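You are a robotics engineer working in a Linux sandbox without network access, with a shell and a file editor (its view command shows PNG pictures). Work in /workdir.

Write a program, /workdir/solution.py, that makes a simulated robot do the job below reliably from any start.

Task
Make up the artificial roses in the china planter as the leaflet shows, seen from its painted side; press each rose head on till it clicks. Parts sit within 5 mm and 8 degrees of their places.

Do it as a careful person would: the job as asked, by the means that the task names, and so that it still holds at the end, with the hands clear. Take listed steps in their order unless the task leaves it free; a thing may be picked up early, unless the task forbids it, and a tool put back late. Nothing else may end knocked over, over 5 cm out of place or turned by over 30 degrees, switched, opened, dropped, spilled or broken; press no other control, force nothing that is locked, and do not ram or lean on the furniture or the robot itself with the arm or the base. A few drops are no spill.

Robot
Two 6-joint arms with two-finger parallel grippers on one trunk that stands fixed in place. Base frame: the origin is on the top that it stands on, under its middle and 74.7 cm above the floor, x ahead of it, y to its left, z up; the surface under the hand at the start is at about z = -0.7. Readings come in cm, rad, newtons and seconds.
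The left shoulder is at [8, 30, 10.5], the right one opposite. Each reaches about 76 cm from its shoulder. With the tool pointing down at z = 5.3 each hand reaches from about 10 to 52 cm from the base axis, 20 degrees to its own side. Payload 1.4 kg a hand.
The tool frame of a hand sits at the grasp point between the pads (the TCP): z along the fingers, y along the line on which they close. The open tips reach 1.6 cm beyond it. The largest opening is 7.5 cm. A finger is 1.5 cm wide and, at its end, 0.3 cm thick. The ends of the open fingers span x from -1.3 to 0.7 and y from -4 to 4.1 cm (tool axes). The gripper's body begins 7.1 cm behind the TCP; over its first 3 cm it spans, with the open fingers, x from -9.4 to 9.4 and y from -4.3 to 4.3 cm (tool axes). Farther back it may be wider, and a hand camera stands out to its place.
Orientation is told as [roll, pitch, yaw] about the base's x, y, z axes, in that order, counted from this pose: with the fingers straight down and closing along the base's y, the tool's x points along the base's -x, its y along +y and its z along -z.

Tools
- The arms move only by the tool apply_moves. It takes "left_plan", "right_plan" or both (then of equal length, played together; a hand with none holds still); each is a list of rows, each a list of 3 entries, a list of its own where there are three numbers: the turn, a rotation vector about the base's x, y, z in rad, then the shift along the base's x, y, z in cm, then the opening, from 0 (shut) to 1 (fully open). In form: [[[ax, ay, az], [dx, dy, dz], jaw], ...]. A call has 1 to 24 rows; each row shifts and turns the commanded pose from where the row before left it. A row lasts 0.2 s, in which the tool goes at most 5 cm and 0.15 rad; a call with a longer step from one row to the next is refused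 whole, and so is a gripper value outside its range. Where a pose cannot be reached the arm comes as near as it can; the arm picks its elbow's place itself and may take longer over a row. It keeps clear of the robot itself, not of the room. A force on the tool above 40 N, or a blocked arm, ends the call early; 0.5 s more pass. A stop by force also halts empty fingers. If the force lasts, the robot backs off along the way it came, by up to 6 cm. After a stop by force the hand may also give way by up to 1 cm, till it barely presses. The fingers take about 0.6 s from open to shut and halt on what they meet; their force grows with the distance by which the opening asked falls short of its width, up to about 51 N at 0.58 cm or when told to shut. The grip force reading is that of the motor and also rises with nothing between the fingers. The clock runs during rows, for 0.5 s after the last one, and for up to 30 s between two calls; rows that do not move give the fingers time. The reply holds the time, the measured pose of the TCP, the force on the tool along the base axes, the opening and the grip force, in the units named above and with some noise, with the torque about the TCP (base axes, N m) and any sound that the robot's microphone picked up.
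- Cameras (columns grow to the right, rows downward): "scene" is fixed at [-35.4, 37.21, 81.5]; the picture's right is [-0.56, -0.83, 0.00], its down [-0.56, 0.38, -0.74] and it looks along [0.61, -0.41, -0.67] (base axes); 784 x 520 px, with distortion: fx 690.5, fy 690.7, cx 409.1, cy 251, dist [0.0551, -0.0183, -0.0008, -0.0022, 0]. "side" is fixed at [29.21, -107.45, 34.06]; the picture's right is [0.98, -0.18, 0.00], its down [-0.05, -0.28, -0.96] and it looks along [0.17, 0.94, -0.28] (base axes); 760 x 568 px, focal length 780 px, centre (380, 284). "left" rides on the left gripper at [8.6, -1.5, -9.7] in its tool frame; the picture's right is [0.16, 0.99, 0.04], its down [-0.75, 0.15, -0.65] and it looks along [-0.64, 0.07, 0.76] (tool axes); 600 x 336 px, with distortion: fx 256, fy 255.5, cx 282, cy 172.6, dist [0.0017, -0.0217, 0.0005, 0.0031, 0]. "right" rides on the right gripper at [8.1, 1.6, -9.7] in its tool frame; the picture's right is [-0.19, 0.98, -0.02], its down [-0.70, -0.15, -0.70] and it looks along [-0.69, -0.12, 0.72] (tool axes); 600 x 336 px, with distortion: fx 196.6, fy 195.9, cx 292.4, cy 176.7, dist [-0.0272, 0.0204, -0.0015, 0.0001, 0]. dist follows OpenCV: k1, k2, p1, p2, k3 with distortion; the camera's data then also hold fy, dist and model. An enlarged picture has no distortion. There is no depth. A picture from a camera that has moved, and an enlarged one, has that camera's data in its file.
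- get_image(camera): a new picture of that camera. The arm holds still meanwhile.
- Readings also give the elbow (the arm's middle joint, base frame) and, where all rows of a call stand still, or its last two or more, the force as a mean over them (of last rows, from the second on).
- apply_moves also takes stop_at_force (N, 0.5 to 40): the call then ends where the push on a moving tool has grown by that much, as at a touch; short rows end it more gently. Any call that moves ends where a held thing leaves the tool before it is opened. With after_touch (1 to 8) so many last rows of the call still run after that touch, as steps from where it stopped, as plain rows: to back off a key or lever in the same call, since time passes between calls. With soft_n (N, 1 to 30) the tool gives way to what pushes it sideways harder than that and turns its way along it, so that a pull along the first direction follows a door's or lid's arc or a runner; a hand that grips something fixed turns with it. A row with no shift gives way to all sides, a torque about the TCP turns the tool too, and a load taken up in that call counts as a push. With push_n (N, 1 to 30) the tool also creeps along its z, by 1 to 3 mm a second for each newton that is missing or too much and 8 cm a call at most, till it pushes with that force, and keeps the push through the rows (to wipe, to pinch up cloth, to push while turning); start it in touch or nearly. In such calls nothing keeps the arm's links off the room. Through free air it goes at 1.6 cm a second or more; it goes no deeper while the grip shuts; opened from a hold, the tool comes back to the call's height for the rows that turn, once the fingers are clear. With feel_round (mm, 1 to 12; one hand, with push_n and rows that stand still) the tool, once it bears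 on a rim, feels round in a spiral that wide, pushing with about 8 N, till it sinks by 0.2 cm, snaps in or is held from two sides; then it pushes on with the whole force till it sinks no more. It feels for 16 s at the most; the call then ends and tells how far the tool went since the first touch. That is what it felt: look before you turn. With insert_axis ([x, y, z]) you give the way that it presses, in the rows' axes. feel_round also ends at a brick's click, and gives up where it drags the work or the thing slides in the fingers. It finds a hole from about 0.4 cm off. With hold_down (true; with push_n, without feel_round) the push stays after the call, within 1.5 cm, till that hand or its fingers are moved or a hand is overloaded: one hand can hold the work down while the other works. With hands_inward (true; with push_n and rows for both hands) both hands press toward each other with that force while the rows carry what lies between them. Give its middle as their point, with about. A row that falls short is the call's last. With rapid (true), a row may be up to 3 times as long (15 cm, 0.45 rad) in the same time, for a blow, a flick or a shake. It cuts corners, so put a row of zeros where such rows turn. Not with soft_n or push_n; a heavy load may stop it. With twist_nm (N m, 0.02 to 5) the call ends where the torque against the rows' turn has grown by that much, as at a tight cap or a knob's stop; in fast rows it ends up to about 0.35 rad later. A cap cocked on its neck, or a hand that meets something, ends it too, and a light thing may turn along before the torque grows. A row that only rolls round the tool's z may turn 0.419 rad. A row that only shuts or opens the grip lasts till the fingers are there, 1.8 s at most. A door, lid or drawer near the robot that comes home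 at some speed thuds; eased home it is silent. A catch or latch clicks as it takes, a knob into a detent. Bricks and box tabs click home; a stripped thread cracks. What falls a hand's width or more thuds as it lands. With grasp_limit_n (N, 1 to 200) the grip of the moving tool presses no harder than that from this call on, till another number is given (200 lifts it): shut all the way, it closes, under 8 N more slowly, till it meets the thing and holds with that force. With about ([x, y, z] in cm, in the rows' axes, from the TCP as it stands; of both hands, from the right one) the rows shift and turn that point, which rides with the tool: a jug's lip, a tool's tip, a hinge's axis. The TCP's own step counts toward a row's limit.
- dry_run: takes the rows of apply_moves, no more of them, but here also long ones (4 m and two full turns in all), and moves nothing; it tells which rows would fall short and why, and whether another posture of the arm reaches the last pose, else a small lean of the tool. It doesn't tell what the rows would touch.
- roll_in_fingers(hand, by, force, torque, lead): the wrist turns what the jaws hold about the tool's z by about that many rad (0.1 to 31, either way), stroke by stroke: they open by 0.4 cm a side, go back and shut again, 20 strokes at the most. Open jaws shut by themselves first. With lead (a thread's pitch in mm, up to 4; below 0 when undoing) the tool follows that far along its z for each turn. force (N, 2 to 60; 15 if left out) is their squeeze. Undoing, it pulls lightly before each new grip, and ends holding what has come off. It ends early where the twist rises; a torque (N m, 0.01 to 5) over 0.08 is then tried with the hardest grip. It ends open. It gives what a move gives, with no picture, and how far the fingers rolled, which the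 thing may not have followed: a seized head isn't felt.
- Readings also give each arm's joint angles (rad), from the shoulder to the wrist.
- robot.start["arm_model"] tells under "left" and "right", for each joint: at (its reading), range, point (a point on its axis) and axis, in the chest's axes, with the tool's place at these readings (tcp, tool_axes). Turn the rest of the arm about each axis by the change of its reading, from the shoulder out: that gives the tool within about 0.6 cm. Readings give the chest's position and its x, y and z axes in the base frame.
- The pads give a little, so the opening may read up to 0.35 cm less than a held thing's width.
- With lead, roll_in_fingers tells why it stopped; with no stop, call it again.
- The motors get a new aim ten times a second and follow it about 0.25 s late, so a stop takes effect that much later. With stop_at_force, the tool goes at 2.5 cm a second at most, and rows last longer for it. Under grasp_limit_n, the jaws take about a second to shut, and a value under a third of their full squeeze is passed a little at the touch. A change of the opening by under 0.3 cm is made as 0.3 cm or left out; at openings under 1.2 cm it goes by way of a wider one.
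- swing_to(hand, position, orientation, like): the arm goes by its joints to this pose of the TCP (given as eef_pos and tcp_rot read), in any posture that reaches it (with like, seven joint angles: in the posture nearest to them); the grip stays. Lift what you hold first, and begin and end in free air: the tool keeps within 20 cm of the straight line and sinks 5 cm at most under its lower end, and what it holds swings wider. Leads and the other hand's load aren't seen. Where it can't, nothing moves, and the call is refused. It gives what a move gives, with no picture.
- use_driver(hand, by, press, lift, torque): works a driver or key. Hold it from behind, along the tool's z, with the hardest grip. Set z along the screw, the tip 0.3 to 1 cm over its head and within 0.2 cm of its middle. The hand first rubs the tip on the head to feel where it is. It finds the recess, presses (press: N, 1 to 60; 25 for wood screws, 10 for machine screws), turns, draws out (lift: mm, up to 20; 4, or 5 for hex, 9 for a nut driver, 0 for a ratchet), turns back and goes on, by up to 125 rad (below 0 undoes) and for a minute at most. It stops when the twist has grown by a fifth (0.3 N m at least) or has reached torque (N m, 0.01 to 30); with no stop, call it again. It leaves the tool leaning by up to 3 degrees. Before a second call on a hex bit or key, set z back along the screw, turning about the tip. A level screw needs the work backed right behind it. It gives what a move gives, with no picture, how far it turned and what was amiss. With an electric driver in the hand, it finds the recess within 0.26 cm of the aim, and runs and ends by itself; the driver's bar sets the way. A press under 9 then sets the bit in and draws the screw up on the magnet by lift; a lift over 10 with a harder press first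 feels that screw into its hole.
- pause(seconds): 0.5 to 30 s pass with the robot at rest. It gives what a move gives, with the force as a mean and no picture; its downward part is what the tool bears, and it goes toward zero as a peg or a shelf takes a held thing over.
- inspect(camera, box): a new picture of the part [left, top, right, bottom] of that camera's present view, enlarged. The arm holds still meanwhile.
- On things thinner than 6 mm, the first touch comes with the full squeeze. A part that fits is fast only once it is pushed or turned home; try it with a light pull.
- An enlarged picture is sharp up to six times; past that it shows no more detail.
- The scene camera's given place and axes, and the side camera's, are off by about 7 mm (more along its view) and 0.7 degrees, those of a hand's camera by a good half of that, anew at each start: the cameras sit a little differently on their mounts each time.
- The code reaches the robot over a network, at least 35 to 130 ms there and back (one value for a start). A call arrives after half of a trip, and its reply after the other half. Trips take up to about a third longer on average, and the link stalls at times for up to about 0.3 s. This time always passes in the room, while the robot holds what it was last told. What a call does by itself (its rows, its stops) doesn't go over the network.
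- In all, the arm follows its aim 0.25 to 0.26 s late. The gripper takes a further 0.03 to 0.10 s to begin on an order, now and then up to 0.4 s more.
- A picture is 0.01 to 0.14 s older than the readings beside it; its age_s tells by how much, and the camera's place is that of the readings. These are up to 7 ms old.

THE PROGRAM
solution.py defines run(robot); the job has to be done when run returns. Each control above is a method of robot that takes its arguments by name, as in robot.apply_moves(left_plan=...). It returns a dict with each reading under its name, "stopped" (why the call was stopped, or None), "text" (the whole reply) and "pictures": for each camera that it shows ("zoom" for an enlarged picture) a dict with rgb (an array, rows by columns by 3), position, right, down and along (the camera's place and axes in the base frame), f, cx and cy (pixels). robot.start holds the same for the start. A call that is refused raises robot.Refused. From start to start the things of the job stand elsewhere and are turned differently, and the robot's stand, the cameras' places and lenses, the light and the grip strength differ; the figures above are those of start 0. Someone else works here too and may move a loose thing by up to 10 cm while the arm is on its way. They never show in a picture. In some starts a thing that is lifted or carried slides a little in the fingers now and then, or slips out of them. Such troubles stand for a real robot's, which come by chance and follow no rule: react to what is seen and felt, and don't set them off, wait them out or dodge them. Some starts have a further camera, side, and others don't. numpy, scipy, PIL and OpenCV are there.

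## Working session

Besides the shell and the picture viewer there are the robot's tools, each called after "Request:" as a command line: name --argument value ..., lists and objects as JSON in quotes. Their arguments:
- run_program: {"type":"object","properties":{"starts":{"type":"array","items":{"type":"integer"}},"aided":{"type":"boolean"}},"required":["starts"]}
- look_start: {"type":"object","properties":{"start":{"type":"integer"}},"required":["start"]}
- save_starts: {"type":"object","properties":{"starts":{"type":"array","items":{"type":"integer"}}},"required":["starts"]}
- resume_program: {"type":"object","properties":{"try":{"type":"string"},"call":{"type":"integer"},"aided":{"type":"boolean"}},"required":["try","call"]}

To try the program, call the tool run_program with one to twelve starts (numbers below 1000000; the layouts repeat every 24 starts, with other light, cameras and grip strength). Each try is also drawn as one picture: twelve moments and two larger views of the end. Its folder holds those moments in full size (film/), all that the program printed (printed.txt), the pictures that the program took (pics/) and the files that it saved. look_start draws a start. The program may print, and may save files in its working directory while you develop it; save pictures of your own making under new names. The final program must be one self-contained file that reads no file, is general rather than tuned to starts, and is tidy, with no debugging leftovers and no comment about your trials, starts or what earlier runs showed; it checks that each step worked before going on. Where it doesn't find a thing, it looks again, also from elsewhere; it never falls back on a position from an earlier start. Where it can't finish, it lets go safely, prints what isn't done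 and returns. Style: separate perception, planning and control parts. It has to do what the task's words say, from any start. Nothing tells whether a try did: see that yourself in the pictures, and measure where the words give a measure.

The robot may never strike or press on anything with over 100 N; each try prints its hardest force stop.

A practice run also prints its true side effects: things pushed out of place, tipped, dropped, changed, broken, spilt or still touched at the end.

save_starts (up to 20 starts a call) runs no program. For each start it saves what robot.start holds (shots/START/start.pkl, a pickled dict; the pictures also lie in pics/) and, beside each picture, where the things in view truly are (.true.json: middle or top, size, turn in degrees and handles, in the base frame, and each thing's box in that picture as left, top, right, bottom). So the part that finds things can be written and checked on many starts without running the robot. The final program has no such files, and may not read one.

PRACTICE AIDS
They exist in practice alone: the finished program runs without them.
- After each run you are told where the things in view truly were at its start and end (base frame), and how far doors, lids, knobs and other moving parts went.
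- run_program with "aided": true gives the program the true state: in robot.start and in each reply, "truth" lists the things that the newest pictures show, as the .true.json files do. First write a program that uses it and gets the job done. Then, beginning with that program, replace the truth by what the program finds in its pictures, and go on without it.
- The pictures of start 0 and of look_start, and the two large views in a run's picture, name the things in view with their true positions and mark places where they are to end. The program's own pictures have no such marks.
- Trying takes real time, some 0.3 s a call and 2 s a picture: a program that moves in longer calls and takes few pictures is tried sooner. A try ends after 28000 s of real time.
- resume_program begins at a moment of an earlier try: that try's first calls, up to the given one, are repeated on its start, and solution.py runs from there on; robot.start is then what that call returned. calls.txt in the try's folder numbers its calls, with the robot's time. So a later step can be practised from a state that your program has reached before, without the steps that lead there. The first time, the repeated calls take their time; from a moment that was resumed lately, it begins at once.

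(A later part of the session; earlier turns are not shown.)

```bash
cd /workdir && wc -l src/*.py && cat src/60_arm.py
```

```text
    26 src/00_head.py
   189 src/10_geom.py
    63 src/12_body.py
   175 src/15_kit.py
    76 src/20_view.py
   203 src/25_leaflet.py
    81 src/30_colour.py
   253 src/32_fit.py
   161 src/34_survey.py
   215 src/40_space.py
   364 src/45_grasp.py
   231 src/60_arm.py
   210 src/65_station.py
   211 src/70_inspect.py
   343 src/75_skills.py
  2801 total


# =============================================================================================
# Control
# =============================================================================================

FRICTION_BAND = np.array([5.0, 11.0, 12.0, 12.5, 10.0, 5.5]) / 1000   # a joint trails its aim by this
JOINT_STIFFNESS = np.array([80.0, 80.0, 80.0, 10.0, 10.0, 10.0])      # N m per rad
AIM_TRIES = grid(*[np.linspace(-1, 1, 9)] * 3)
AIM_SCATTER = grid(*[(-0.05, 0.05)] * 3)


class Link:
    """Makes the calls to the robot, and hands the readings in each reply to both arms."""

    def __init__(self, robot):
        self.robot, self.arms, self.sounds = robot, [], ""

    def call(self, name, **arguments):
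        try:
            reply = getattr(self.robot, name)(**arguments)
        except self.robot.Refused as refusal:
            raise Trouble(f"{name} was refused: {refusal}") from refusal
        for arm in self.arms:
            if arm.hand + "_eef_pos" in reply:
                arm.take_reading(reply)
        self.sounds += str(reply.get("heard") or "")
        return reply


class Arm:
    """Moves one arm in calibrated coordinates, allowing for its friction, play and sag."""

    def __init__(self, link, hand):
        self.link, self.hand, self.motors = link, hand, MOTORS[hand]
        self.band, self.play = np.array([-FRICTION_BAND, FRICTION_BAND]), np.zeros(6)
        self.jaw, self.read, self.held, self.grip = 1.0, None, None, None
        self.reserved = []          # postures that the other arm has to leave free
        self.take_reading(link.robot.start)
        self.aim = self.motors.forward(self.read)
        self.lens = link.robot.start["pictures"][hand]
        axes = rot_exp(rot_log(np.c_[self.lens["right"], self.lens["down"], self.lens["along"]]))
        self.given_mount = inverse(self.aim) @ pose(axes, self.lens["position"])
        self.adopt(Calibration(hand, self.given_mount))

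    def adopt(self, calibration):
        self.chain, self.mount = calibration.chain, calibration.mount
        self.bias, self.backlash = calibration.bias, calibration.backlash

    def take_reading(self, reply):
        rotation = Rotation.from_euler("xyz", reply[self.hand + "_tcp_rot"]).as_matrix() @ TOOL_DOWN
        q = self.motors.solve(pose(rotation, reply[self.hand + "_eef_pos"]))[0]
        a, side = reply[self.hand + "_joint angles"], SIDE[self.hand]
        coarse = np.array([-side * a[0], a[1], a[3], a[4], -side * (a[5] - math.pi / 2), -side * a[6]])
        q = q if np.abs(q - coarse).max() < 0.05 else coarse
        if self.read is not None:
            self.play = np.clip(self.play + (q - self.read) / np.maximum(self.backlash, 1e-5), -1, 1)
        self.read = q
        self.width = float(reply[self.hand + "_gripper_width"])
        self.force = np.array(reply[self.hand + "_wrist_force"], float)
        if self.held:
            self.bring_along(self.held)

    def hold(self, part):
        """From now on the part, as it is placed, rides with the hand."""
        self.held, self.grip = part, inverse(self.pose) @ part.pose
        self.bring_along(part)

    def bring_along(self, part):
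        """Moves a held part with the hand. A leaf gives in the grip."""
        part.pose = self.pose @ self.grip
        if part.kind == "leaf":
            squash = np.clip(1 - (self.width + 0.07) / (2 * HUB_RADIUS * part.scale), 0, 0.35)
            part.form = np.eye(3) - squash * np.outer(self.grip[1, :3], self.grip[1, :3])

    def release(self):
        if self.held:
            self.held.form = np.eye(3)
        self.held = None

    def grips(self, part):
        """Whether the fingers stand about as far apart as the part is thick."""
        handling = HANDLING[part.kind]
        return handling.least < self.width / part.scale < handling.most

    @property
    def joints(self):
        return self.read + self.bias(self.read) + sag(self.read) - self.backlash * self.play

    @property
    def pose(self):
        return self.chain.forward(self.joints)

    @property
    def parked(self):
        return np.array([1.0 * SIDE[self.hand], -0.55, 1.45, 1.35, 0, 0])

    def balls(self, q=None):
        return np.column_stack(arm_balls(self.chain.links(self.joints if q is None else q), self.width, self.mount))

    def motor_angles(self, q):
        return q - self.bias(q) - sag(q)

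    def lead(self):
        """How far each joint's aim lies ahead of its reading."""
        return self.motors.solve(self.aim)[0] - self.read

    def send(self, aims, **options):
        """Plays a list of aims for the tool, one row each."""
        for first in range(0, len(aims), 24):
            rows, aim = [], self.aim
            for T in aims[first:first + 24]:
                turn = np.round(rot_log(T[:3, :3] @ aim[:3, :3].T), 3)
                shift = np.round(T[:3, 3] - aim[:3, 3], 2)
                aim = pose(rot_exp(turn) @ aim[:3, :3], aim[:3, 3] + shift)
                rows.append([turn.tolist(), shift.tolist(), self.jaw])
            reply = self.link.call("apply_moves", **{self.hand + "_plan": rows}, **options)
            stopped = reply["stopped"] or "".join(key for key in reply if "out of reach" in key)
            self.aim = self.motors.forward(self.read) if stopped else aim
            for arm in self.link.arms:
                arm.check_hold(stopped)
            if stopped:
                raise Trouble(f"the {self.hand} arm stopped short: {stopped}")

    def check_hold(self, stopped):
        part = self.held
        if part and ("left the tool" in stopped or not self.grips(part)):
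            self.release()
            raise Dropped(f"the {part.name} slipped out of the fingers")

    def rows_along(self, corners, speed):
        """Aims for a run through motor angles that eases in and out."""
        fine = np.vstack([np.linspace(a, b, 3 + int(np.abs(b - a).max() / 0.05))[:-1]
                          for a, b in zip(corners, corners[1:])] + [corners[-1]])
        change = np.diff(self.motors.forward(fine), axis=0)
        effort = np.max([length(change[:, :3, 3]) / 4.4, np.abs(np.diff(fine, axis=0)).max(1) / 0.2,
                         np.linalg.norm(change[:, :3, :3], axis=(1, 2)) / math.sqrt(2) / 0.135], axis=0)
        along = np.r_[0, np.cumsum(effort + 1e-6)] / speed
        pace = np.r_[0.5, np.ones(math.ceil(along[-1]) - 1), 0.5]
        marks = np.cumsum(pace) / pace.sum() * along[-1]
        rows = np.array([np.interp(marks, along, fine[:, j]) for j in range(6)]).T
        return list(self.motors.forward(np.clip(rows, JOINT_LOW + 0.012, JOINT_HIGH - 0.012)))

    def follow(self, path, speed=1.0, smooth=False):
        """Runs through joint-space waypoints, resting at each unless they lie on a smooth line."""
        corners = [self.motors.solve(self.aim)[0]] + [self.motor_angles(q) for q in path]
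        aims = []
        for run in [corners] if smooth else zip(corners, corners[1:]):
            aims += self.rows_along(run, speed)
            aims.append(aims[-1])
        self.band += 0.3 * (np.array([-FRICTION_BAND, FRICTION_BAND]) - self.band)
        self.send(aims + aims[-1:])

    def glide(self, target, speed=0.3):
        """Moves the tool to a pose on a straight line, each joint's aim leading by its friction."""
        start = self.pose
        shares = np.linspace(0, 1, 5)[:, None]
        turn = rot_log(target[:3, :3] @ start[:3, :3].T)
        line = pose(rot_exp(shares * turn) @ start[:3, :3], start[:3, 3] + shares * (target[:3, 3] - start[:3, 3]))
        q, room = self.chain.solve(line)
        if room[1:].min() < -0.05:
            raise Trouble(f"a straight move of the {self.hand} arm is out of reach")
        steps = np.diff(q, axis=0)
        self.follow(np.vstack([q[0] + 0.1 * steps[0], q[1:]])
                    + 0.8 * FRICTION_BAND * np.tanh(np.vstack([steps[0], steps]) / 0.002), speed, smooth=True)

    def slide(self, shift, pace=1.0):
        """Shifts the aim along a straight line, pace cm a row."""
        count = max(1, math.ceil(length(shift) / pace))
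        self.send([shifted(self.aim, shift * (k + 1) / count) for k in range(count)])

    def nudge(self, shift, point=(0, 0, 0), weights=(1, 1, 0.5), pace=0.6):
        """Shifts a point of the tool, picking the aim that gets it there through the joints' friction."""
        links = self.motors.links(self.read)
        response = jacobian(links, apply(links[-1], point))[:3]
        to_joints = np.linalg.inv(jacobian(links, links[-1][:3, 3]))[:, :3]
        lead, before, best = self.lead(), self.read, np.array(shift, float)
        for reach in (1.2, 0.35, 0.1, 0.03):
            tries = best + reach * AIM_TRIES
            leads = lead + (tries[:, None] + AIM_SCATTER) @ to_joints.T
            steps = leads - np.clip(leads, *self.band)
            slack = np.clip(steps, -self.backlash * (1 + self.play), self.backlash * (1 - self.play))
            misses = ((steps - slack) @ response.T - shift) * weights
            cost = (misses ** 2).sum(2).mean(1) + 1e-5 * (((leads - steps) / FRICTION_BAND) ** 2).sum(2).mean(1)
            best = tries[np.argmin(cost)]
        self.slide(best, pace)
        lead, step = self.lead(), self.read - before
        for row, sign in enumerate((-1, 1)):
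            at_edge = (sign * step > 0.002 + 2 * self.backlash) | (sign * lead > sign * self.band[row])
            limits = np.sort([sign * 0.1 * FRICTION_BAND, sign * 2.2 * FRICTION_BAND], axis=0)
            self.band[row] = np.clip(self.band[row] + 0.5 * at_edge * (lead - self.band[row]), *limits)

    def settle(self, target, point=(0, 0, 0), across=0.05, height=0.12, tries=6):
        """Brings a point of the tool to a place, within the given errors if it can."""
        for attempt in range(tries):
            miss = target - apply(self.pose, point)
            if length(miss[:2]) < across * (1 + 0.1 * attempt) and abs(miss[2]) < height:
                return True
            if attempt and length(self.force) > 9:
                break
            self.nudge(miss, point, (1, 1, min(1.0, 1.3 * across / height)))
        return False

    def presser(self, point):
        """Gives a function that pushes a point of the tool straight down with a force, keeping it in line."""
        start, correction = self.motors.forward(self.read), np.zeros(6)

        def push(force, **options):
            tool = shifted(start, UP * (self.motors.forward(self.read) - start)[2, 3])
            q = self.motors.solve(tool)[0]
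            correction[:] = np.clip(correction + 0.6 * (q - self.read), -0.08, 0.08)
            torque = jacobian(self.motors.links(q), apply(tool, point))[2] * force / 100
            aims = self.rows_along([self.motors.solve(self.aim)[0], q + correction - torque / JOINT_STIFFNESS], 0.4)
            self.send(aims + aims[-1:], **options)
        return push

    def set_opening(self, width, force=None, rows=3):
        self.jaw = float(np.clip(width / FULL_OPENING, 0, 1))
        self.send([self.aim] * rows, **({"grasp_limit_n": float(force)} if force else {}))

    def photograph(self, points=None, margin=0.0):
        """An undistorted picture from the hand's camera, enlarged round the points if some are given."""
        lens = View(self.lens, self.pose @ self.mount)
        low, high = np.zeros(2), lens.size
        if points is not None:
            pixels = np.clip(lens.project(points), 0, lens.size)
            span = (np.ptp(pixels, axis=0) + 2 * margin * lens.pixels_per_cm(points.mean(0))) / lens.size
            span = np.clip(span.max(), 1 / 6, 1) * lens.size
            low = np.clip((pixels.min(0) + pixels.max(0) - span) / 2, 0, lens.size - span)
            high = low + span
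        return self.link.call("inspect", camera=self.hand, box=[round(v) for v in (*low, *high)])["pictures"]["zoom"]
```

```bash
cd /workdir && cat src/75_skills.py
```

```text
class Fitter:
    """The hand work: takes parts, sets them down, and puts them into their places."""

    GAP = 0.45          # height over its base at which a part is lined up

    def __init__(self, station, inspector):
        self.station, self.inspector = station, inspector

    def take(self, part, grasp):
        """Closes a hand on a part."""
        if not np.isfinite(grasp.merit):
            raise Trouble(f"no hand can get at the {part.name}")
        station, arm, handling = self.station, grasp.arm, HANDLING[part.kind]
        note("take", part.name, grasp.merit, arm.hand, "tilt", np.arccos(-grasp.tool[2, 2]), grasp.tool[:3, 3], part.foot, None if grasp.spot is None else grasp.spot[:3, 3])
        if not station.other(arm).held:
            station.park(station.other(arm))
        station.move(arm, arm.chain.solve(backed(part.pose @ grasp.tool, handling.hover))[0])
        arm.set_opening(opening_for(part))
        self.inspector.confirm(arm, part)
        tool = part.pose @ grasp.tool
        for share in (0.7, 0.3):
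            arm.glide(backed(tool, share * handling.hover))
            arm.settle(backed(tool, share * handling.hover)[:3, 3], across=0.2, height=0.4, tries=2)
        arm.settle(tool[:3, 3], across=0.1)
        miss = arm.pose[:3, 3] - tool[:3, 3]
        if length(miss) > 0.5:
            raise Trouble(f"the hand did not get to the {part.name}")
        arm.set_opening(0.0, handling.force, 5)
        note("  grip", miss, arm.width, arm.force)
        if not arm.grips(part):
            raise Trouble(f"the fingers missed the {part.name}")
        closing = arm.pose[:3, 1]
        part.pose = shifted(tool @ inverse(grasp.tool), closing * (closing @ (arm.pose - tool)[:3, 3]))
        arm.hold(part)

    def lift(self, arm, height):
        """Raises a held part in a straight line, as far as the arm reaches."""
        for target in shifted(arm.pose, np.linspace(0, height, 2 + int(abs(height) / 2.5))[1:, None] * UP):
            if height > 0 and arm.chain.solve(target)[1] > -0.04:
                arm.glide(target)

    def let_go(self, arm, part):
        """Opens the fingers and draws them back."""
        arm.release()
        arm.set_opening(max(min(opening_for(part, RELEASE), arm.width + 2.4), arm.jaw * FULL_OPENING), rows=4)
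        start = arm.pose
        for share in (0.4, 0.8):
            target = backed(start, share * HANDLING[part.kind].hover)
            if arm.chain.solve(target)[1] > -0.03:
                arm.glide(target)

    def carry(self, arm, routes, base=None):
        """Takes the held part to the start of the easiest of some routes. Gives that route's number."""
        station, part, tools = self.station, arm.held, routes @ inverse(arm.grip)
        space = station.space(arm, opening_for(part, RELEASE), [base], alone=True)
        q = arm.chain.solve(tools)[0]
        merit = place_comfort(space, part, tools) - travel(q[:, 0], arm.joints) / 300
        best = int(merit.argmax())
        note("  carry", merit[best], q[best, -1])
        if not np.isfinite(merit[best]):
            raise Trouble(f"the {part.name} cannot be placed as it is held")
        station.park(station.other(arm))
        station.move(arm, q[best, 0])
        arm.reserved = [q[best, -1], arm.chain.solve(backed(tools[best, -1], HANDLING[part.kind].hover))[0]]
        return best

    def set_down(self, arm, spot):
        """Leaves the held part on the table, in that pose or one that looks the same."""
        part = arm.held
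        spots = (spot @ HANDLING[part.kind].spins)[:, None]
        spot = spots[self.carry(arm, shifted(spots, np.outer([4.0, 0.0], UP))), 0]
        arm.glide(shifted(spot, 1.5 * UP) @ inverse(arm.grip))
        for height in (0.9, 0.45, 0.1, -0.15):
            arm.settle(spot[:3, 3] + height * UP, arm.grip[:3, 3], 0.3, 0.1, 2)
            if part.foot[2] > spot[2, 3] + height + 0.25:
                break
        self.let_go(arm, part)

    def hand_over(self, grasp):
        """Holds a part out, and takes it with the other hand."""
        giver, part = grasp.arm, grasp.arm.held
        self.station.move(giver, giver.chain.solve(grasp.spot @ grasp.tool)[0])
        if self.inspector.examine(part):
            giver.hold(part)
        self.take(part, grasp.taker)
        self.let_go(giver, part)

    def lower_block(self, arm, step):
        choice = self.carry(arm, step.routes(), step.base)
        self.inspector.watch(arm, step)
        block, route = step.part, step.routes()[choice]
        corners = block.scale * block.shape.corners
        corner = apply(arm.grip, corners[apply(route[1], corners)[:, 2].argmin()])
        dip, walls, *rest = route[1:] @ inverse(arm.grip)
        arm.glide(shifted(dip, 1.8 * UP))
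        for height in (1.4, 0.0):
            arm.settle(apply(dip, corner) + height * UP, corner, 0.15, 0.2, 4)
        note("  dip", apply(arm.pose, corner) - apply(dip, corner), arm.force)
        if (apply(arm.pose, corner) - apply(dip, corner))[2] > 0.45:
            raise Trouble("the block's corner met the planter's rim")
        arm.settle(apply(walls, corner), corner, 0.2, 0.2, 1)
        for tool in rest:
            arm.glide(tool)
            note("  block", (arm.pose - tool)[:3, 3], arm.force)
        for _ in range(5):
            if arm.force[2] > 6 or step.sunk > step.depth - 0.5:
                break
            arm.slide(-0.6 * UP, 0.3)
            note("  down", step.depth - step.sunk, arm.force)
        if step.sunk < step.depth - 1.6:
            raise Trouble("the block stuck in the planter")

    def line_up(self, arm, step):
        """Holds the part just over its base, in line with it."""
        for _ in range(4):
            goal = step.lined_up(-self.GAP)
            askew = length(rot_log((inverse(goal) @ step.part.pose)[:3, :3]))
            if askew > 0.3:
                raise Trouble(f"the {step.part.name} has turned in the fingers")
            if askew > 0.05 or length(goal[:3, 3] - step.part.foot) > 1:
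                arm.glide(shifted(goal, 0.6 * UP) @ inverse(arm.grip))
            arm.settle(goal[:3, 3], arm.grip[:3, 3], 0.07)
            if not self.inspector.measure(arm, step):
                raise Trouble(f"the {step.part.name} was lost from sight")
            if step.offset < 0.15 and step.sunk < -0.1:
                return
        if step.offset > 0.6:
            raise Trouble(f"the {step.part.name} could not be brought over the {step.base.name}")

    def enter(self, arm, step):
        """Tries the part's foot lightly on its base till it goes in, lining it up anew each time."""
        for _ in range(7):
            self.line_up(arm, step)
            foot, axis = arm.grip[:3, 3], step.base.axis
            arm.settle(step.mouth + 0.27 * axis, foot, 0.04, 0.12, 4)
            for depth in (0.3, 0.6):
                note("  enter", (step.part.foot - step.mouth + step.sunk * axis)[:2], step.sunk)
                arm.nudge(step.mouth - depth * axis - step.part.foot, foot)
                if step.sunk < depth - 0.24:
                    break
            else:
                return
            note("  MISS", step.sunk, step.offset, arm.force)
            arm.nudge((step.sunk + self.GAP) * axis, foot)
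        raise Trouble(f"the {step.part.name} did not find the {step.base.name}")

    def sink(self, arm, step):
        """Lowers a stem or a leaf along its base's axis, in steps that each have to be reached."""
        for depth in np.linspace(step.sunk, step.depth - 0.12, 2 + int(abs(step.depth - step.sunk)))[1:]:
            inside = min(depth / 2, step.part.shape.bulk[0])
            arm.settle(step.mouth - (depth - inside) * step.base.axis, apply(arm.grip, UP * inside), 0.12, 0.2, 3)
            note("  sink", depth, step.sunk, step.offset, arm.force)
            if step.sunk < depth - 0.3:
                break
        if step.sunk < 2.0:
            raise Trouble(f"the {step.part.name} stuck on the {step.base.name}")
        if self.inspector.measure(arm, step) and step.offset > 0.6:
            raise Trouble(f"the {step.part.name} went past the {step.base.name}")

    def straighten(self, arm, step):
        """Stands a stem upright in its hole, by the part that is on it."""
        stem = step.base
        stem.pose = turned(stem.pose, rot_between(stem.axis, UP), stem.at(UP * BLOCK[2] / 2))
        arm.settle(step.mouth - step.sunk * UP, arm.grip[:3, 3], 0.08, 0.3, 3)
        note("  straight", step.offset, step.sunk, arm.force)

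    def press(self, arm, step):
        """Presses a rose on, a little harder each time, till it clicks."""
        push, link = arm.presser(arm.grip[:3, 3]), self.station.link
        for force in np.arange(4.0, HARDEST_PRESS + 1, 3.5):
            if "snap" in link.sounds or "click" in link.sounds or step.sunk > step.depth + 0.8:
                break
            push(force, grasp_limit_n=float(np.clip(1.5 * force, HANDLING["rose"].force, 45)))
            note("  press", force, step.sunk, step.offset, arm.force, link.sounds)
        step.clicked = "snap" in link.sounds or "click" in link.sounds
        for share in (0.4, 0.0):
            push(share * force)
        if not step.clicked:
            raise Trouble(f"the {step.part.name} did not click")

    def place(self, arm, step):
        """Puts the held part into its place, and lets go of it."""
        kind, self.station.link.sounds = step.part.kind, ""
        if kind == "block":
            self.lower_block(arm, step)
        elif step.engaged:
            arm.glide(step.lined_up(step.sunk - 0.1) @ inverse(arm.grip))
        else:
            self.carry(arm, step.routes(), step.base)
            self.inspector.watch(arm, step)
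            self.enter(arm, step)
        if kind == "rose":
            self.straighten(arm, step)
            self.press(arm, step)
        elif kind != "block":
            self.sink(arm, step)
        if step.base.kind == "stem":
            self.straighten(arm, step)
        self.let_go(arm, step.part)


class Job:
    """Takes the leaflet's steps in their order, checks each, and puts right what went wrong."""

    ATTEMPTS = 9

    def __init__(self, robot):
        self.station, self.steps = Station(robot), []
        self.inspector = self.fitter = self.busy_with = None

    @property
    def holder(self):
        return next((arm for arm in self.station.arms if arm.held), None)

    def prepare(self):
        station = self.station
        station.rise()
        leaflet = LeafletReader(station)
        leaflet.calibrate(7)
        self.inspector = Inspector(station, leaflet)
        self.fitter = Fitter(station, self.inspector)
        leaflet.calibrate(4)
        self.inspector.take_stock()
        self.steps = plan_steps(station.parts, leaflet.colours())

    def assemble(self):
        for step in self.steps:
            if not step.done:
                self.take_step(step)

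    def take_step(self, step):
        """Tries a step till its part is seen to sit in its place."""
        trouble, failures, self.busy_with = None, 0, step.part
        for _ in range(self.ATTEMPTS):
            try:
                if trouble:
                    self.recover(step, failures)
                trouble = None
                if self.holder or not step.seated:
                    arm = self.holder or self.fetch(step)
                    if arm:
                        self.fitter.place(arm, step)
                        self.inspector.check(step)
                if step.seated:
                    step.done = True
                    return
            except Trouble as raised:
                note("TROUBLE", raised)
                trouble, failures = raised, failures + 1
            finally:
                for arm in self.station.arms:
                    arm.reserved = []
        raise trouble or Trouble(f"the {step.part.name} would not stay in its place")

    def fetch(self, step):
        """Takes the step's part and gives the arm that holds it, or None if a part had to be moved first."""
        station, part = self.station, step.part
        later = self.steps[self.steps.index(step):]
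        for k, other in enumerate(later):
            if k and other.part.kind in ("leaf", "rose") and part.kind != "block":
                planner = GraspPlanner(station, other, [each.preview() for each in later[:k]])
                grasp = planner.detour() if planner.shut_in() else Grasp()
                if grasp.merit > CRAMPED:
                    return self.relay(other.part, grasp)
        grasp = GraspPlanner(station, step).choose()
        for twin in [other.part for other in later[1:] if other.part.name == part.name and not step.engaged]:
            part.pose, twin.pose = twin.pose, part.pose
            other = GraspPlanner(station, step).direct()
            if other.merit > grasp.merit:
                grasp = other
            else:
                part.pose, twin.pose = twin.pose, part.pose
        if grasp.spot is not None:
            return self.relay(part, grasp)
        self.busy_with = part
        self.fitter.take(part, grasp)
        if part.kind == "block":
            station.bare_spots += list(part.at(grid(HOLES[1:4], [0], [0])))
        if part.kind == "block" or not step.engaged:
            self.fitter.lift(grasp.arm, HANDLING[part.kind].lift + step.sunk * step.engaged)
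        return grasp.arm

    def relay(self, part, grasp):
        """Moves a part to a better spot on the table, or into the other hand. Gives the arm that can go on with it."""
        self.busy_with = part
        self.fitter.take(part, grasp)
        self.fitter.lift(grasp.arm, HANDLING[part.kind].lift)
        if grasp.taker is None:
            self.fitter.set_down(grasp.arm, grasp.spot)
        else:
            self.fitter.hand_over(grasp)
            if grasp.taker.merit > -4:
                return grasp.taker.arm
            self.put_away(grasp.taker.arm)
        self.inspector.locate(part)
        return None

    def recover(self, step, failures):
        """Gets the hands clear after trouble, and looks where things are."""
        station, arm, part = self.station, self.holder, self.busy_with
        for free in station.free_arms:
            if station.space(free).clearance(free.joints)[0] < 0.5:
                self.fitter.let_go(free, part)
        if arm and step.clicked:
            self.fitter.let_go(arm, part)
        elif arm:
            self.fitter.lift(arm, 3.5 + (step.sunk if step.offset < 3 else station.floor + 1.5 - part.foot[2]))
            if failures % (4 if part.kind == "stem" else 2) == 0 or part is not step.part or part.axis[2] < 0.5:
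                self.put_away(arm)
        if not self.holder:
            self.inspector.locate(part)
        if failures % 2 == 0:
            self.inspector.track(step.planter, [each.part for each in self.steps if each.done])

    def put_away(self, arm):
        """Sets the held part down on a free spot."""
        planner = GraspPlanner(self.station, next(step for step in self.steps if step.part is arm.held))
        self.fitter.set_down(arm, planner.parking(arm, inverse(arm.grip)))

    def finish(self):
        """Puts down what is held, takes the hands clear, and tells what is left undone."""
        for arm in sorted(self.station.arms, key=lambda arm: not arm.held) * 2:
            try:
                if arm.held:
                    self.put_away(arm)
                self.station.park(arm)
            except Trouble as trouble:
                print(f"While clearing away: {trouble}")
        for step in self.steps:
            if not step.done:
                print(f"Not done: the {step.part.name} is not in its place")


def run(robot):
    job = Job(robot)
    try:
        job.prepare()
        job.assemble()
    except Trouble as trouble:
        print(f"The roses are not made up: {trouble}")
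    job.finish()
```

```bash
cd /workdir && cat src/70_inspect.py
```

```text
class Inspector:
    """Finds the parts with the hands' cameras, and keeps their poses up to date."""

    SURE = 0.5          # share of a part that has to show its colour for a fit to count
    DOUBTS = {"planter": doubt(0.8, 0.6, 0.0, 0.06, 0.02), "block": doubt(0.8, 0.6, 0.02, 0.06, 0.02),
              "stem": doubt(0.5, 0.6, 0.04, 0.05), "leaf": doubt(0.7, 0.6, 0.06, 0.1), "rose": doubt(0.7, 0.6, 0.06, 0.1)}
    HELD_DOUBTS = {"block": doubt(0.4, 0.4, 0.04, 0.02), "stem": doubt(0.25, 0.35, 0.06),
                   "leaf": doubt(0.3, 0.3, 0.1, 0.08), "rose": doubt(0.35, 0.35, 0.1)}
    BASE_DOUBTS = {"planter": doubt(0.4, 0.3, 0.0, 0.015), "block": doubt(0.3, 0.3, 0.004, 0.012),
                   "stem": doubt(0.45, 0.3, 0.02)}
    JOINT_ELEVATIONS = {"block": (0.25, 0.8), "stem": (0.4, 0.85), "leaf": (0.0, 0.5), "rose": (-0.05, 0.35)}

    def __init__(self, station, leaflet):
        self.station = station
        views = station.overview(station.table, 14)
        self.palette = Palette({hand: np.median(whites, axis=0) for hand, whites in leaflet.whites.items()}, views)
        for more in (8, 8, 0):
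            survey = Survey(views, self.palette, station.table)
            parts, unsure = survey.find_kit(leaflet.floor)
            if not (unsure and more):
                break
            views += station.overview(station.table, more)
        station.parts, station.floor = parts, parts[0].foot[2]
        station.table = station.table[within(survey.region, station.table, -3.0)]
        station.fixtures.update(rack=rack_solid(rack_round(parts[2:7], station.floor), parts[0].scale),
                                wall=wall_solid(leaflet.sheet, parts))

    def take_stock(self):
        """Looks closely at every part; the planter and the block give the kit's size and the table's height."""
        station = self.station
        planter, block = station.parts[:2]
        self.locate(planter), self.locate(block)
        station.floor, scale = np.mean([(part.foot[2], part.scale) for part in (planter, block)], axis=0)
        for part in station.parts:
            part.scale = scale
        if self.painted_side(planter) > 0:
            planter.pose = planter.pose @ pose(rot_z(math.pi))
        station.parts[2:7] = self.racked_stems(station.parts[2:7])
        for part in [part for part in station.parts[2:] if not self.examine(part)]:
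            self.locate(part)

    def racked_stems(self, stems):
        """The stems in the rack, told apart in views from beside it."""
        station, scale, views = self.station, stems[0].scale, []
        rack = rack_round(stems, station.floor)
        tips = apply(rack, scale * grid(RACK_HOLES, [0], [7.0, 20.0]))
        for low, high in ((0.05, 0.45), (0.3, 0.8), (0.1, 0.6), (0.3, 1.0)):
            beside = [apply(rack, 99 * ALONG)] + [view.eye for view in views[-1:]]
            views += filter(None, [station.look_at(tips, 2.0, (low, high), beside, stems)])
            if len(views) > 1:
                clear, found = Survey(views, self.palette, tips).stems_in(rack, scale)
                if clear > 0.35:
                    station.fixtures["rack"] = rack_solid(rack_round(found, station.floor), scale)
                    return found
        return stems

    def painted_side(self, planter):
        """The sign of the planter's y on its painted side."""
        station, eyes = self.station, []
        near = -np.sign(planter.pose[:3, 1] @ planter.foot)
        for side in (near, -near) * 3:
            face = planter.at(grid(np.linspace(-5, 5, 60), [side * (PLANTER[1] / 2 + 0.05)], np.linspace(1.6, 4.0, 12)))
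            view = station.look_at(face[::53], 1.5, (0.15, 0.95), [planter.at(ALONG * 99), *eyes[-1:]])
            if view:
                shown, middle = view.shows(face, 2, station.wedges()), face.mean(0)
                detail = view.pixels_per_cm(middle) * side * unit(view.eye - middle) @ planter.pose[:3, 1]
                if shown.mean() > 0.4 and detail > 6:
                    paint = sample(np.float32(self.palette.mask(view, "paint")), view.project(face[shown])[None]).mean()
                    note("paint", side, near, paint, detail)
                    if not 0.01 < paint < 0.04:
                        return side if paint > 0.02 else -side
                eyes.append(view.eye)
        raise Trouble("the planter's painted side could not be told")

    def fit(self, part, views, spread, guesses=None):
        """Fits a part to views. If they do not bear it out, it is left as it was."""
        before = part.pose, part.scale
        if place_part(part, views, self.palette, self.station.wedges([part]), spread, guesses) > self.SURE:
            return True
        part.pose, part.scale = before
        return False

    def examine(self, part):
        """Looks at a part from two sides; tells whether it is about where it was believed to be."""
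        station, views = self.station, []
        lying = is_lying(part, station.floor)
        for elevation in ((0.6, 1.25), (0.15, 0.7)) if lying else ((0.1, 0.8), (0.1, 0.6)):
            sight = [view.eye for view in views], [part]
            view = (station.look_at(part.extent(), 3.0, elevation, *sight)
                    or station.look_at(part.extent(), 3.0, (-0.4, 1.5), *sight))
            views += [view] if view else []
        return self.fit(part, views, self.DOUBTS[part.kind], resting_poses(part, station.floor))

    def search(self, part, radius):
        """Looks over the table within a radius of a lost part, and puts it where it most likely is."""
        station = self.station
        cells = station.table[length((station.table - part.middle)[:, :2]) < radius]
        if len(cells) < 8:
            return
        survey = Survey(station.overview(cells, min(5 + len(cells) // 25, 14)), self.palette, cells)
        survey.hide([other for other in station.parts if other is not part])
        spread = self.DOUBTS[part.kind]
        found = [survey.find(part.name, station.floor, part.scale, spread, rest) for rest in REST_POSES[part.kind][:3]]
        part.pose = max(found, key=lambda item: item[0])[1].pose

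    def locate(self, part):
        """Makes sure of a part's pose, and searches for it if it has gone."""
        for radius in (0, 18, 200, 200):
            if radius:
                self.search(part, radius)
            if self.examine(part):
                return
        raise Trouble(f"the {part.name} was not found")

    def track(self, planter, mounted):
        """Makes sure of the planter's pose; if it has moved, the parts mounted in it go with it."""
        before, corners = planter.pose, planter.extent()
        self.locate(planter)
        if planter.pose[:3, 0] @ before[:3, 0] < 0:
            planter.pose = planter.pose @ pose(rot_z(math.pi))
        if length(planter.extent() - corners).max() < 0.8:
            planter.pose = before
        for part in mounted:
            part.pose = planter.pose @ inverse(before) @ part.pose

    def confirm(self, arm, part):
        """Checks that a part still lies before the hand, and corrects its place across the fingers."""
        station, before, middle = self.station, part.pose, part.middle
        view = station.view(arm, part.extent(), 2.5)
        if view.shows(np.vstack([part.extent(), middle]), 0, station.wedges([part])).mean() < 0.3:
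            return
        spread = doubt(0.6, 0.2, 0.01, 0.05)
        if not self.fit(part, [view], spread) or length(part.middle - middle) > 1.0:
            raise Trouble(f"the {part.name} is not where it was")
        closing = arm.pose[:3, 1]
        note("  confirm", (part.middle - middle) @ arm.pose[:3, :3])
        part.pose = shifted(before, closing * (closing @ (part.middle - middle)))

    def watch(self, arm, step):
        """Finds a held part and its base in the same pictures, with the other hand brought up to look on."""
        station, part, base = self.station, step.part, step.base
        points, before = self.joint_points(step), (part.pose, base.pose)
        views = [station.view(arm, points, 1.5)]
        eyes = [view.eye for view in views if view.shows(points).mean() > 0.4]
        for widen in (1, 1, 2, 3):
            view = station.look_at(points, 1.5, self.JOINT_ELEVATIONS[part.kind], eyes, [part, base])
            view = view or station.look_at(points, 1.5, (-0.1, 1.1), eyes, [part, base])
            if view:
                views.append(view), eyes.append(view.eye)
            if len(eyes) > 1:
                part.pose, base.pose = before
                eyes = self.fit_joint(arm, step, views, widen)
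                if self.crossing(eyes, step.mouth) > 0.35:
                    return arm.hold(part)
        part.pose, base.pose = before
        raise Trouble(f"the {part.name} could not be seen over the {base.name}")

    def measure(self, arm, step):
        """Looks again at a held part and its base. Tells whether both were seen."""
        station, points, before = self.station, self.joint_points(step), (step.part.pose, step.base.pose)
        views = [station.view(each, points, 1.0) for each in station.arms]
        eyes = self.fit_joint(arm, step, views, 0)
        if self.crossing(eyes, step.mouth) < 0.35 and step.sunk < 0:
            view = station.look_at(points, 1.0, self.JOINT_ELEVATIONS[step.part.kind], eyes, [step.part, step.base])
            if view:
                step.part.pose, step.base.pose = before
                eyes = self.fit_joint(arm, step, views + [view], 0)
        if not eyes:
            step.part.pose, step.base.pose = before
        arm.hold(step.part)
        return bool(eyes)

    @staticmethod
    def joint_points(step):
        if step.part.kind == "block":
            return np.vstack([step.part.extent(), step.base.extent()])
        low = 0.1 if step.part.kind == "stem" else -1.5 - max(step.sunk, 0)
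        return np.vstack([step.mouth + ring(0.7, z, 4)[1:] for z in np.linspace(low, max(1 - step.sunk, low + 2), 3)])

    @staticmethod
    def crossing(eyes, point):
        """The sine of the widest angle, seen from above, at which two eyes' lines of sight cross at a point."""
        bearings = np.array([bearing(eye - point) for eye in eyes])
        return np.abs(np.sin(bearings[:, None] - bearings)).max(initial=0.0)

    def fit_joint(self, arm, step, views, widen):
        """Fits a held part and its base, after a search if widen > 0. Gives the eyes of the views that show both."""
        part, base, wedges = step.part, step.base, self.station.wedges
        spreads = [self.HELD_DOUBTS[part.kind], self.BASE_DOUBTS[base.kind]]
        if widen:
            for thing, spread, pivot in zip((part, base), spreads, (arm.pose[:3, 3], step.mouth)):
                seen = patches(thing, views, self.palette, wedges([thing]), widen, 8 if part.kind == "block" else 14)
                search_pose(thing, [patch for patch in seen if patch], widen * spread, pivot)
        spreads = [np.minimum(spread, doubt(0.2, 0.2, 0.05, 0.05)) for spread in spreads]
        seen = [patches(thing, views, self.palette, wedges([thing]), 0.3, 16 if part.kind == "block" else 35)
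                for thing in (part, base)]
        drifts = [0.04 if view.hand == arm.hand else 0.35 for view in views]
        support, cov = fit_edges([part, base], seen, spreads, drifts, step.mouth)
        note("  joint", widen, support.ravel(), [round(float(colour_share(s)), 2) for s in seen], "rel", part.foot - step.mouth, "tilt", part.axis[:2], base.axis[:2], "twist", step.twist,
             "sd", np.sqrt(np.diag(cov)[3:6] + np.diag(cov)[10:13] - 2 * np.diag(cov[3:6, 10:13])), "slip", apply(inverse(arm.pose), part.foot) - arm.grip[:3, 3], "cross", self.crossing([v.eye for v in views], step.mouth))
        return [view.eye for view, share in zip(views, support.min(0)) if share > 0.3]

    def check(self, step):
        """Finds a part that was let go at its seat, first from where the hands are."""
        part = step.part
        views = [self.station.view(arm, part.extent(), 1.5) for arm in self.station.arms]
        if not (self.fit(part, views, self.DOUBTS[part.kind] * [1, 1, 1, 0.5, 0.5, 0.5, 0.01]) and step.seated):
            self.locate(part)
        note("check", part.name, "offset", step.offset, "high", step.depth - step.sunk, "twist", step.twist, step.seated)
```

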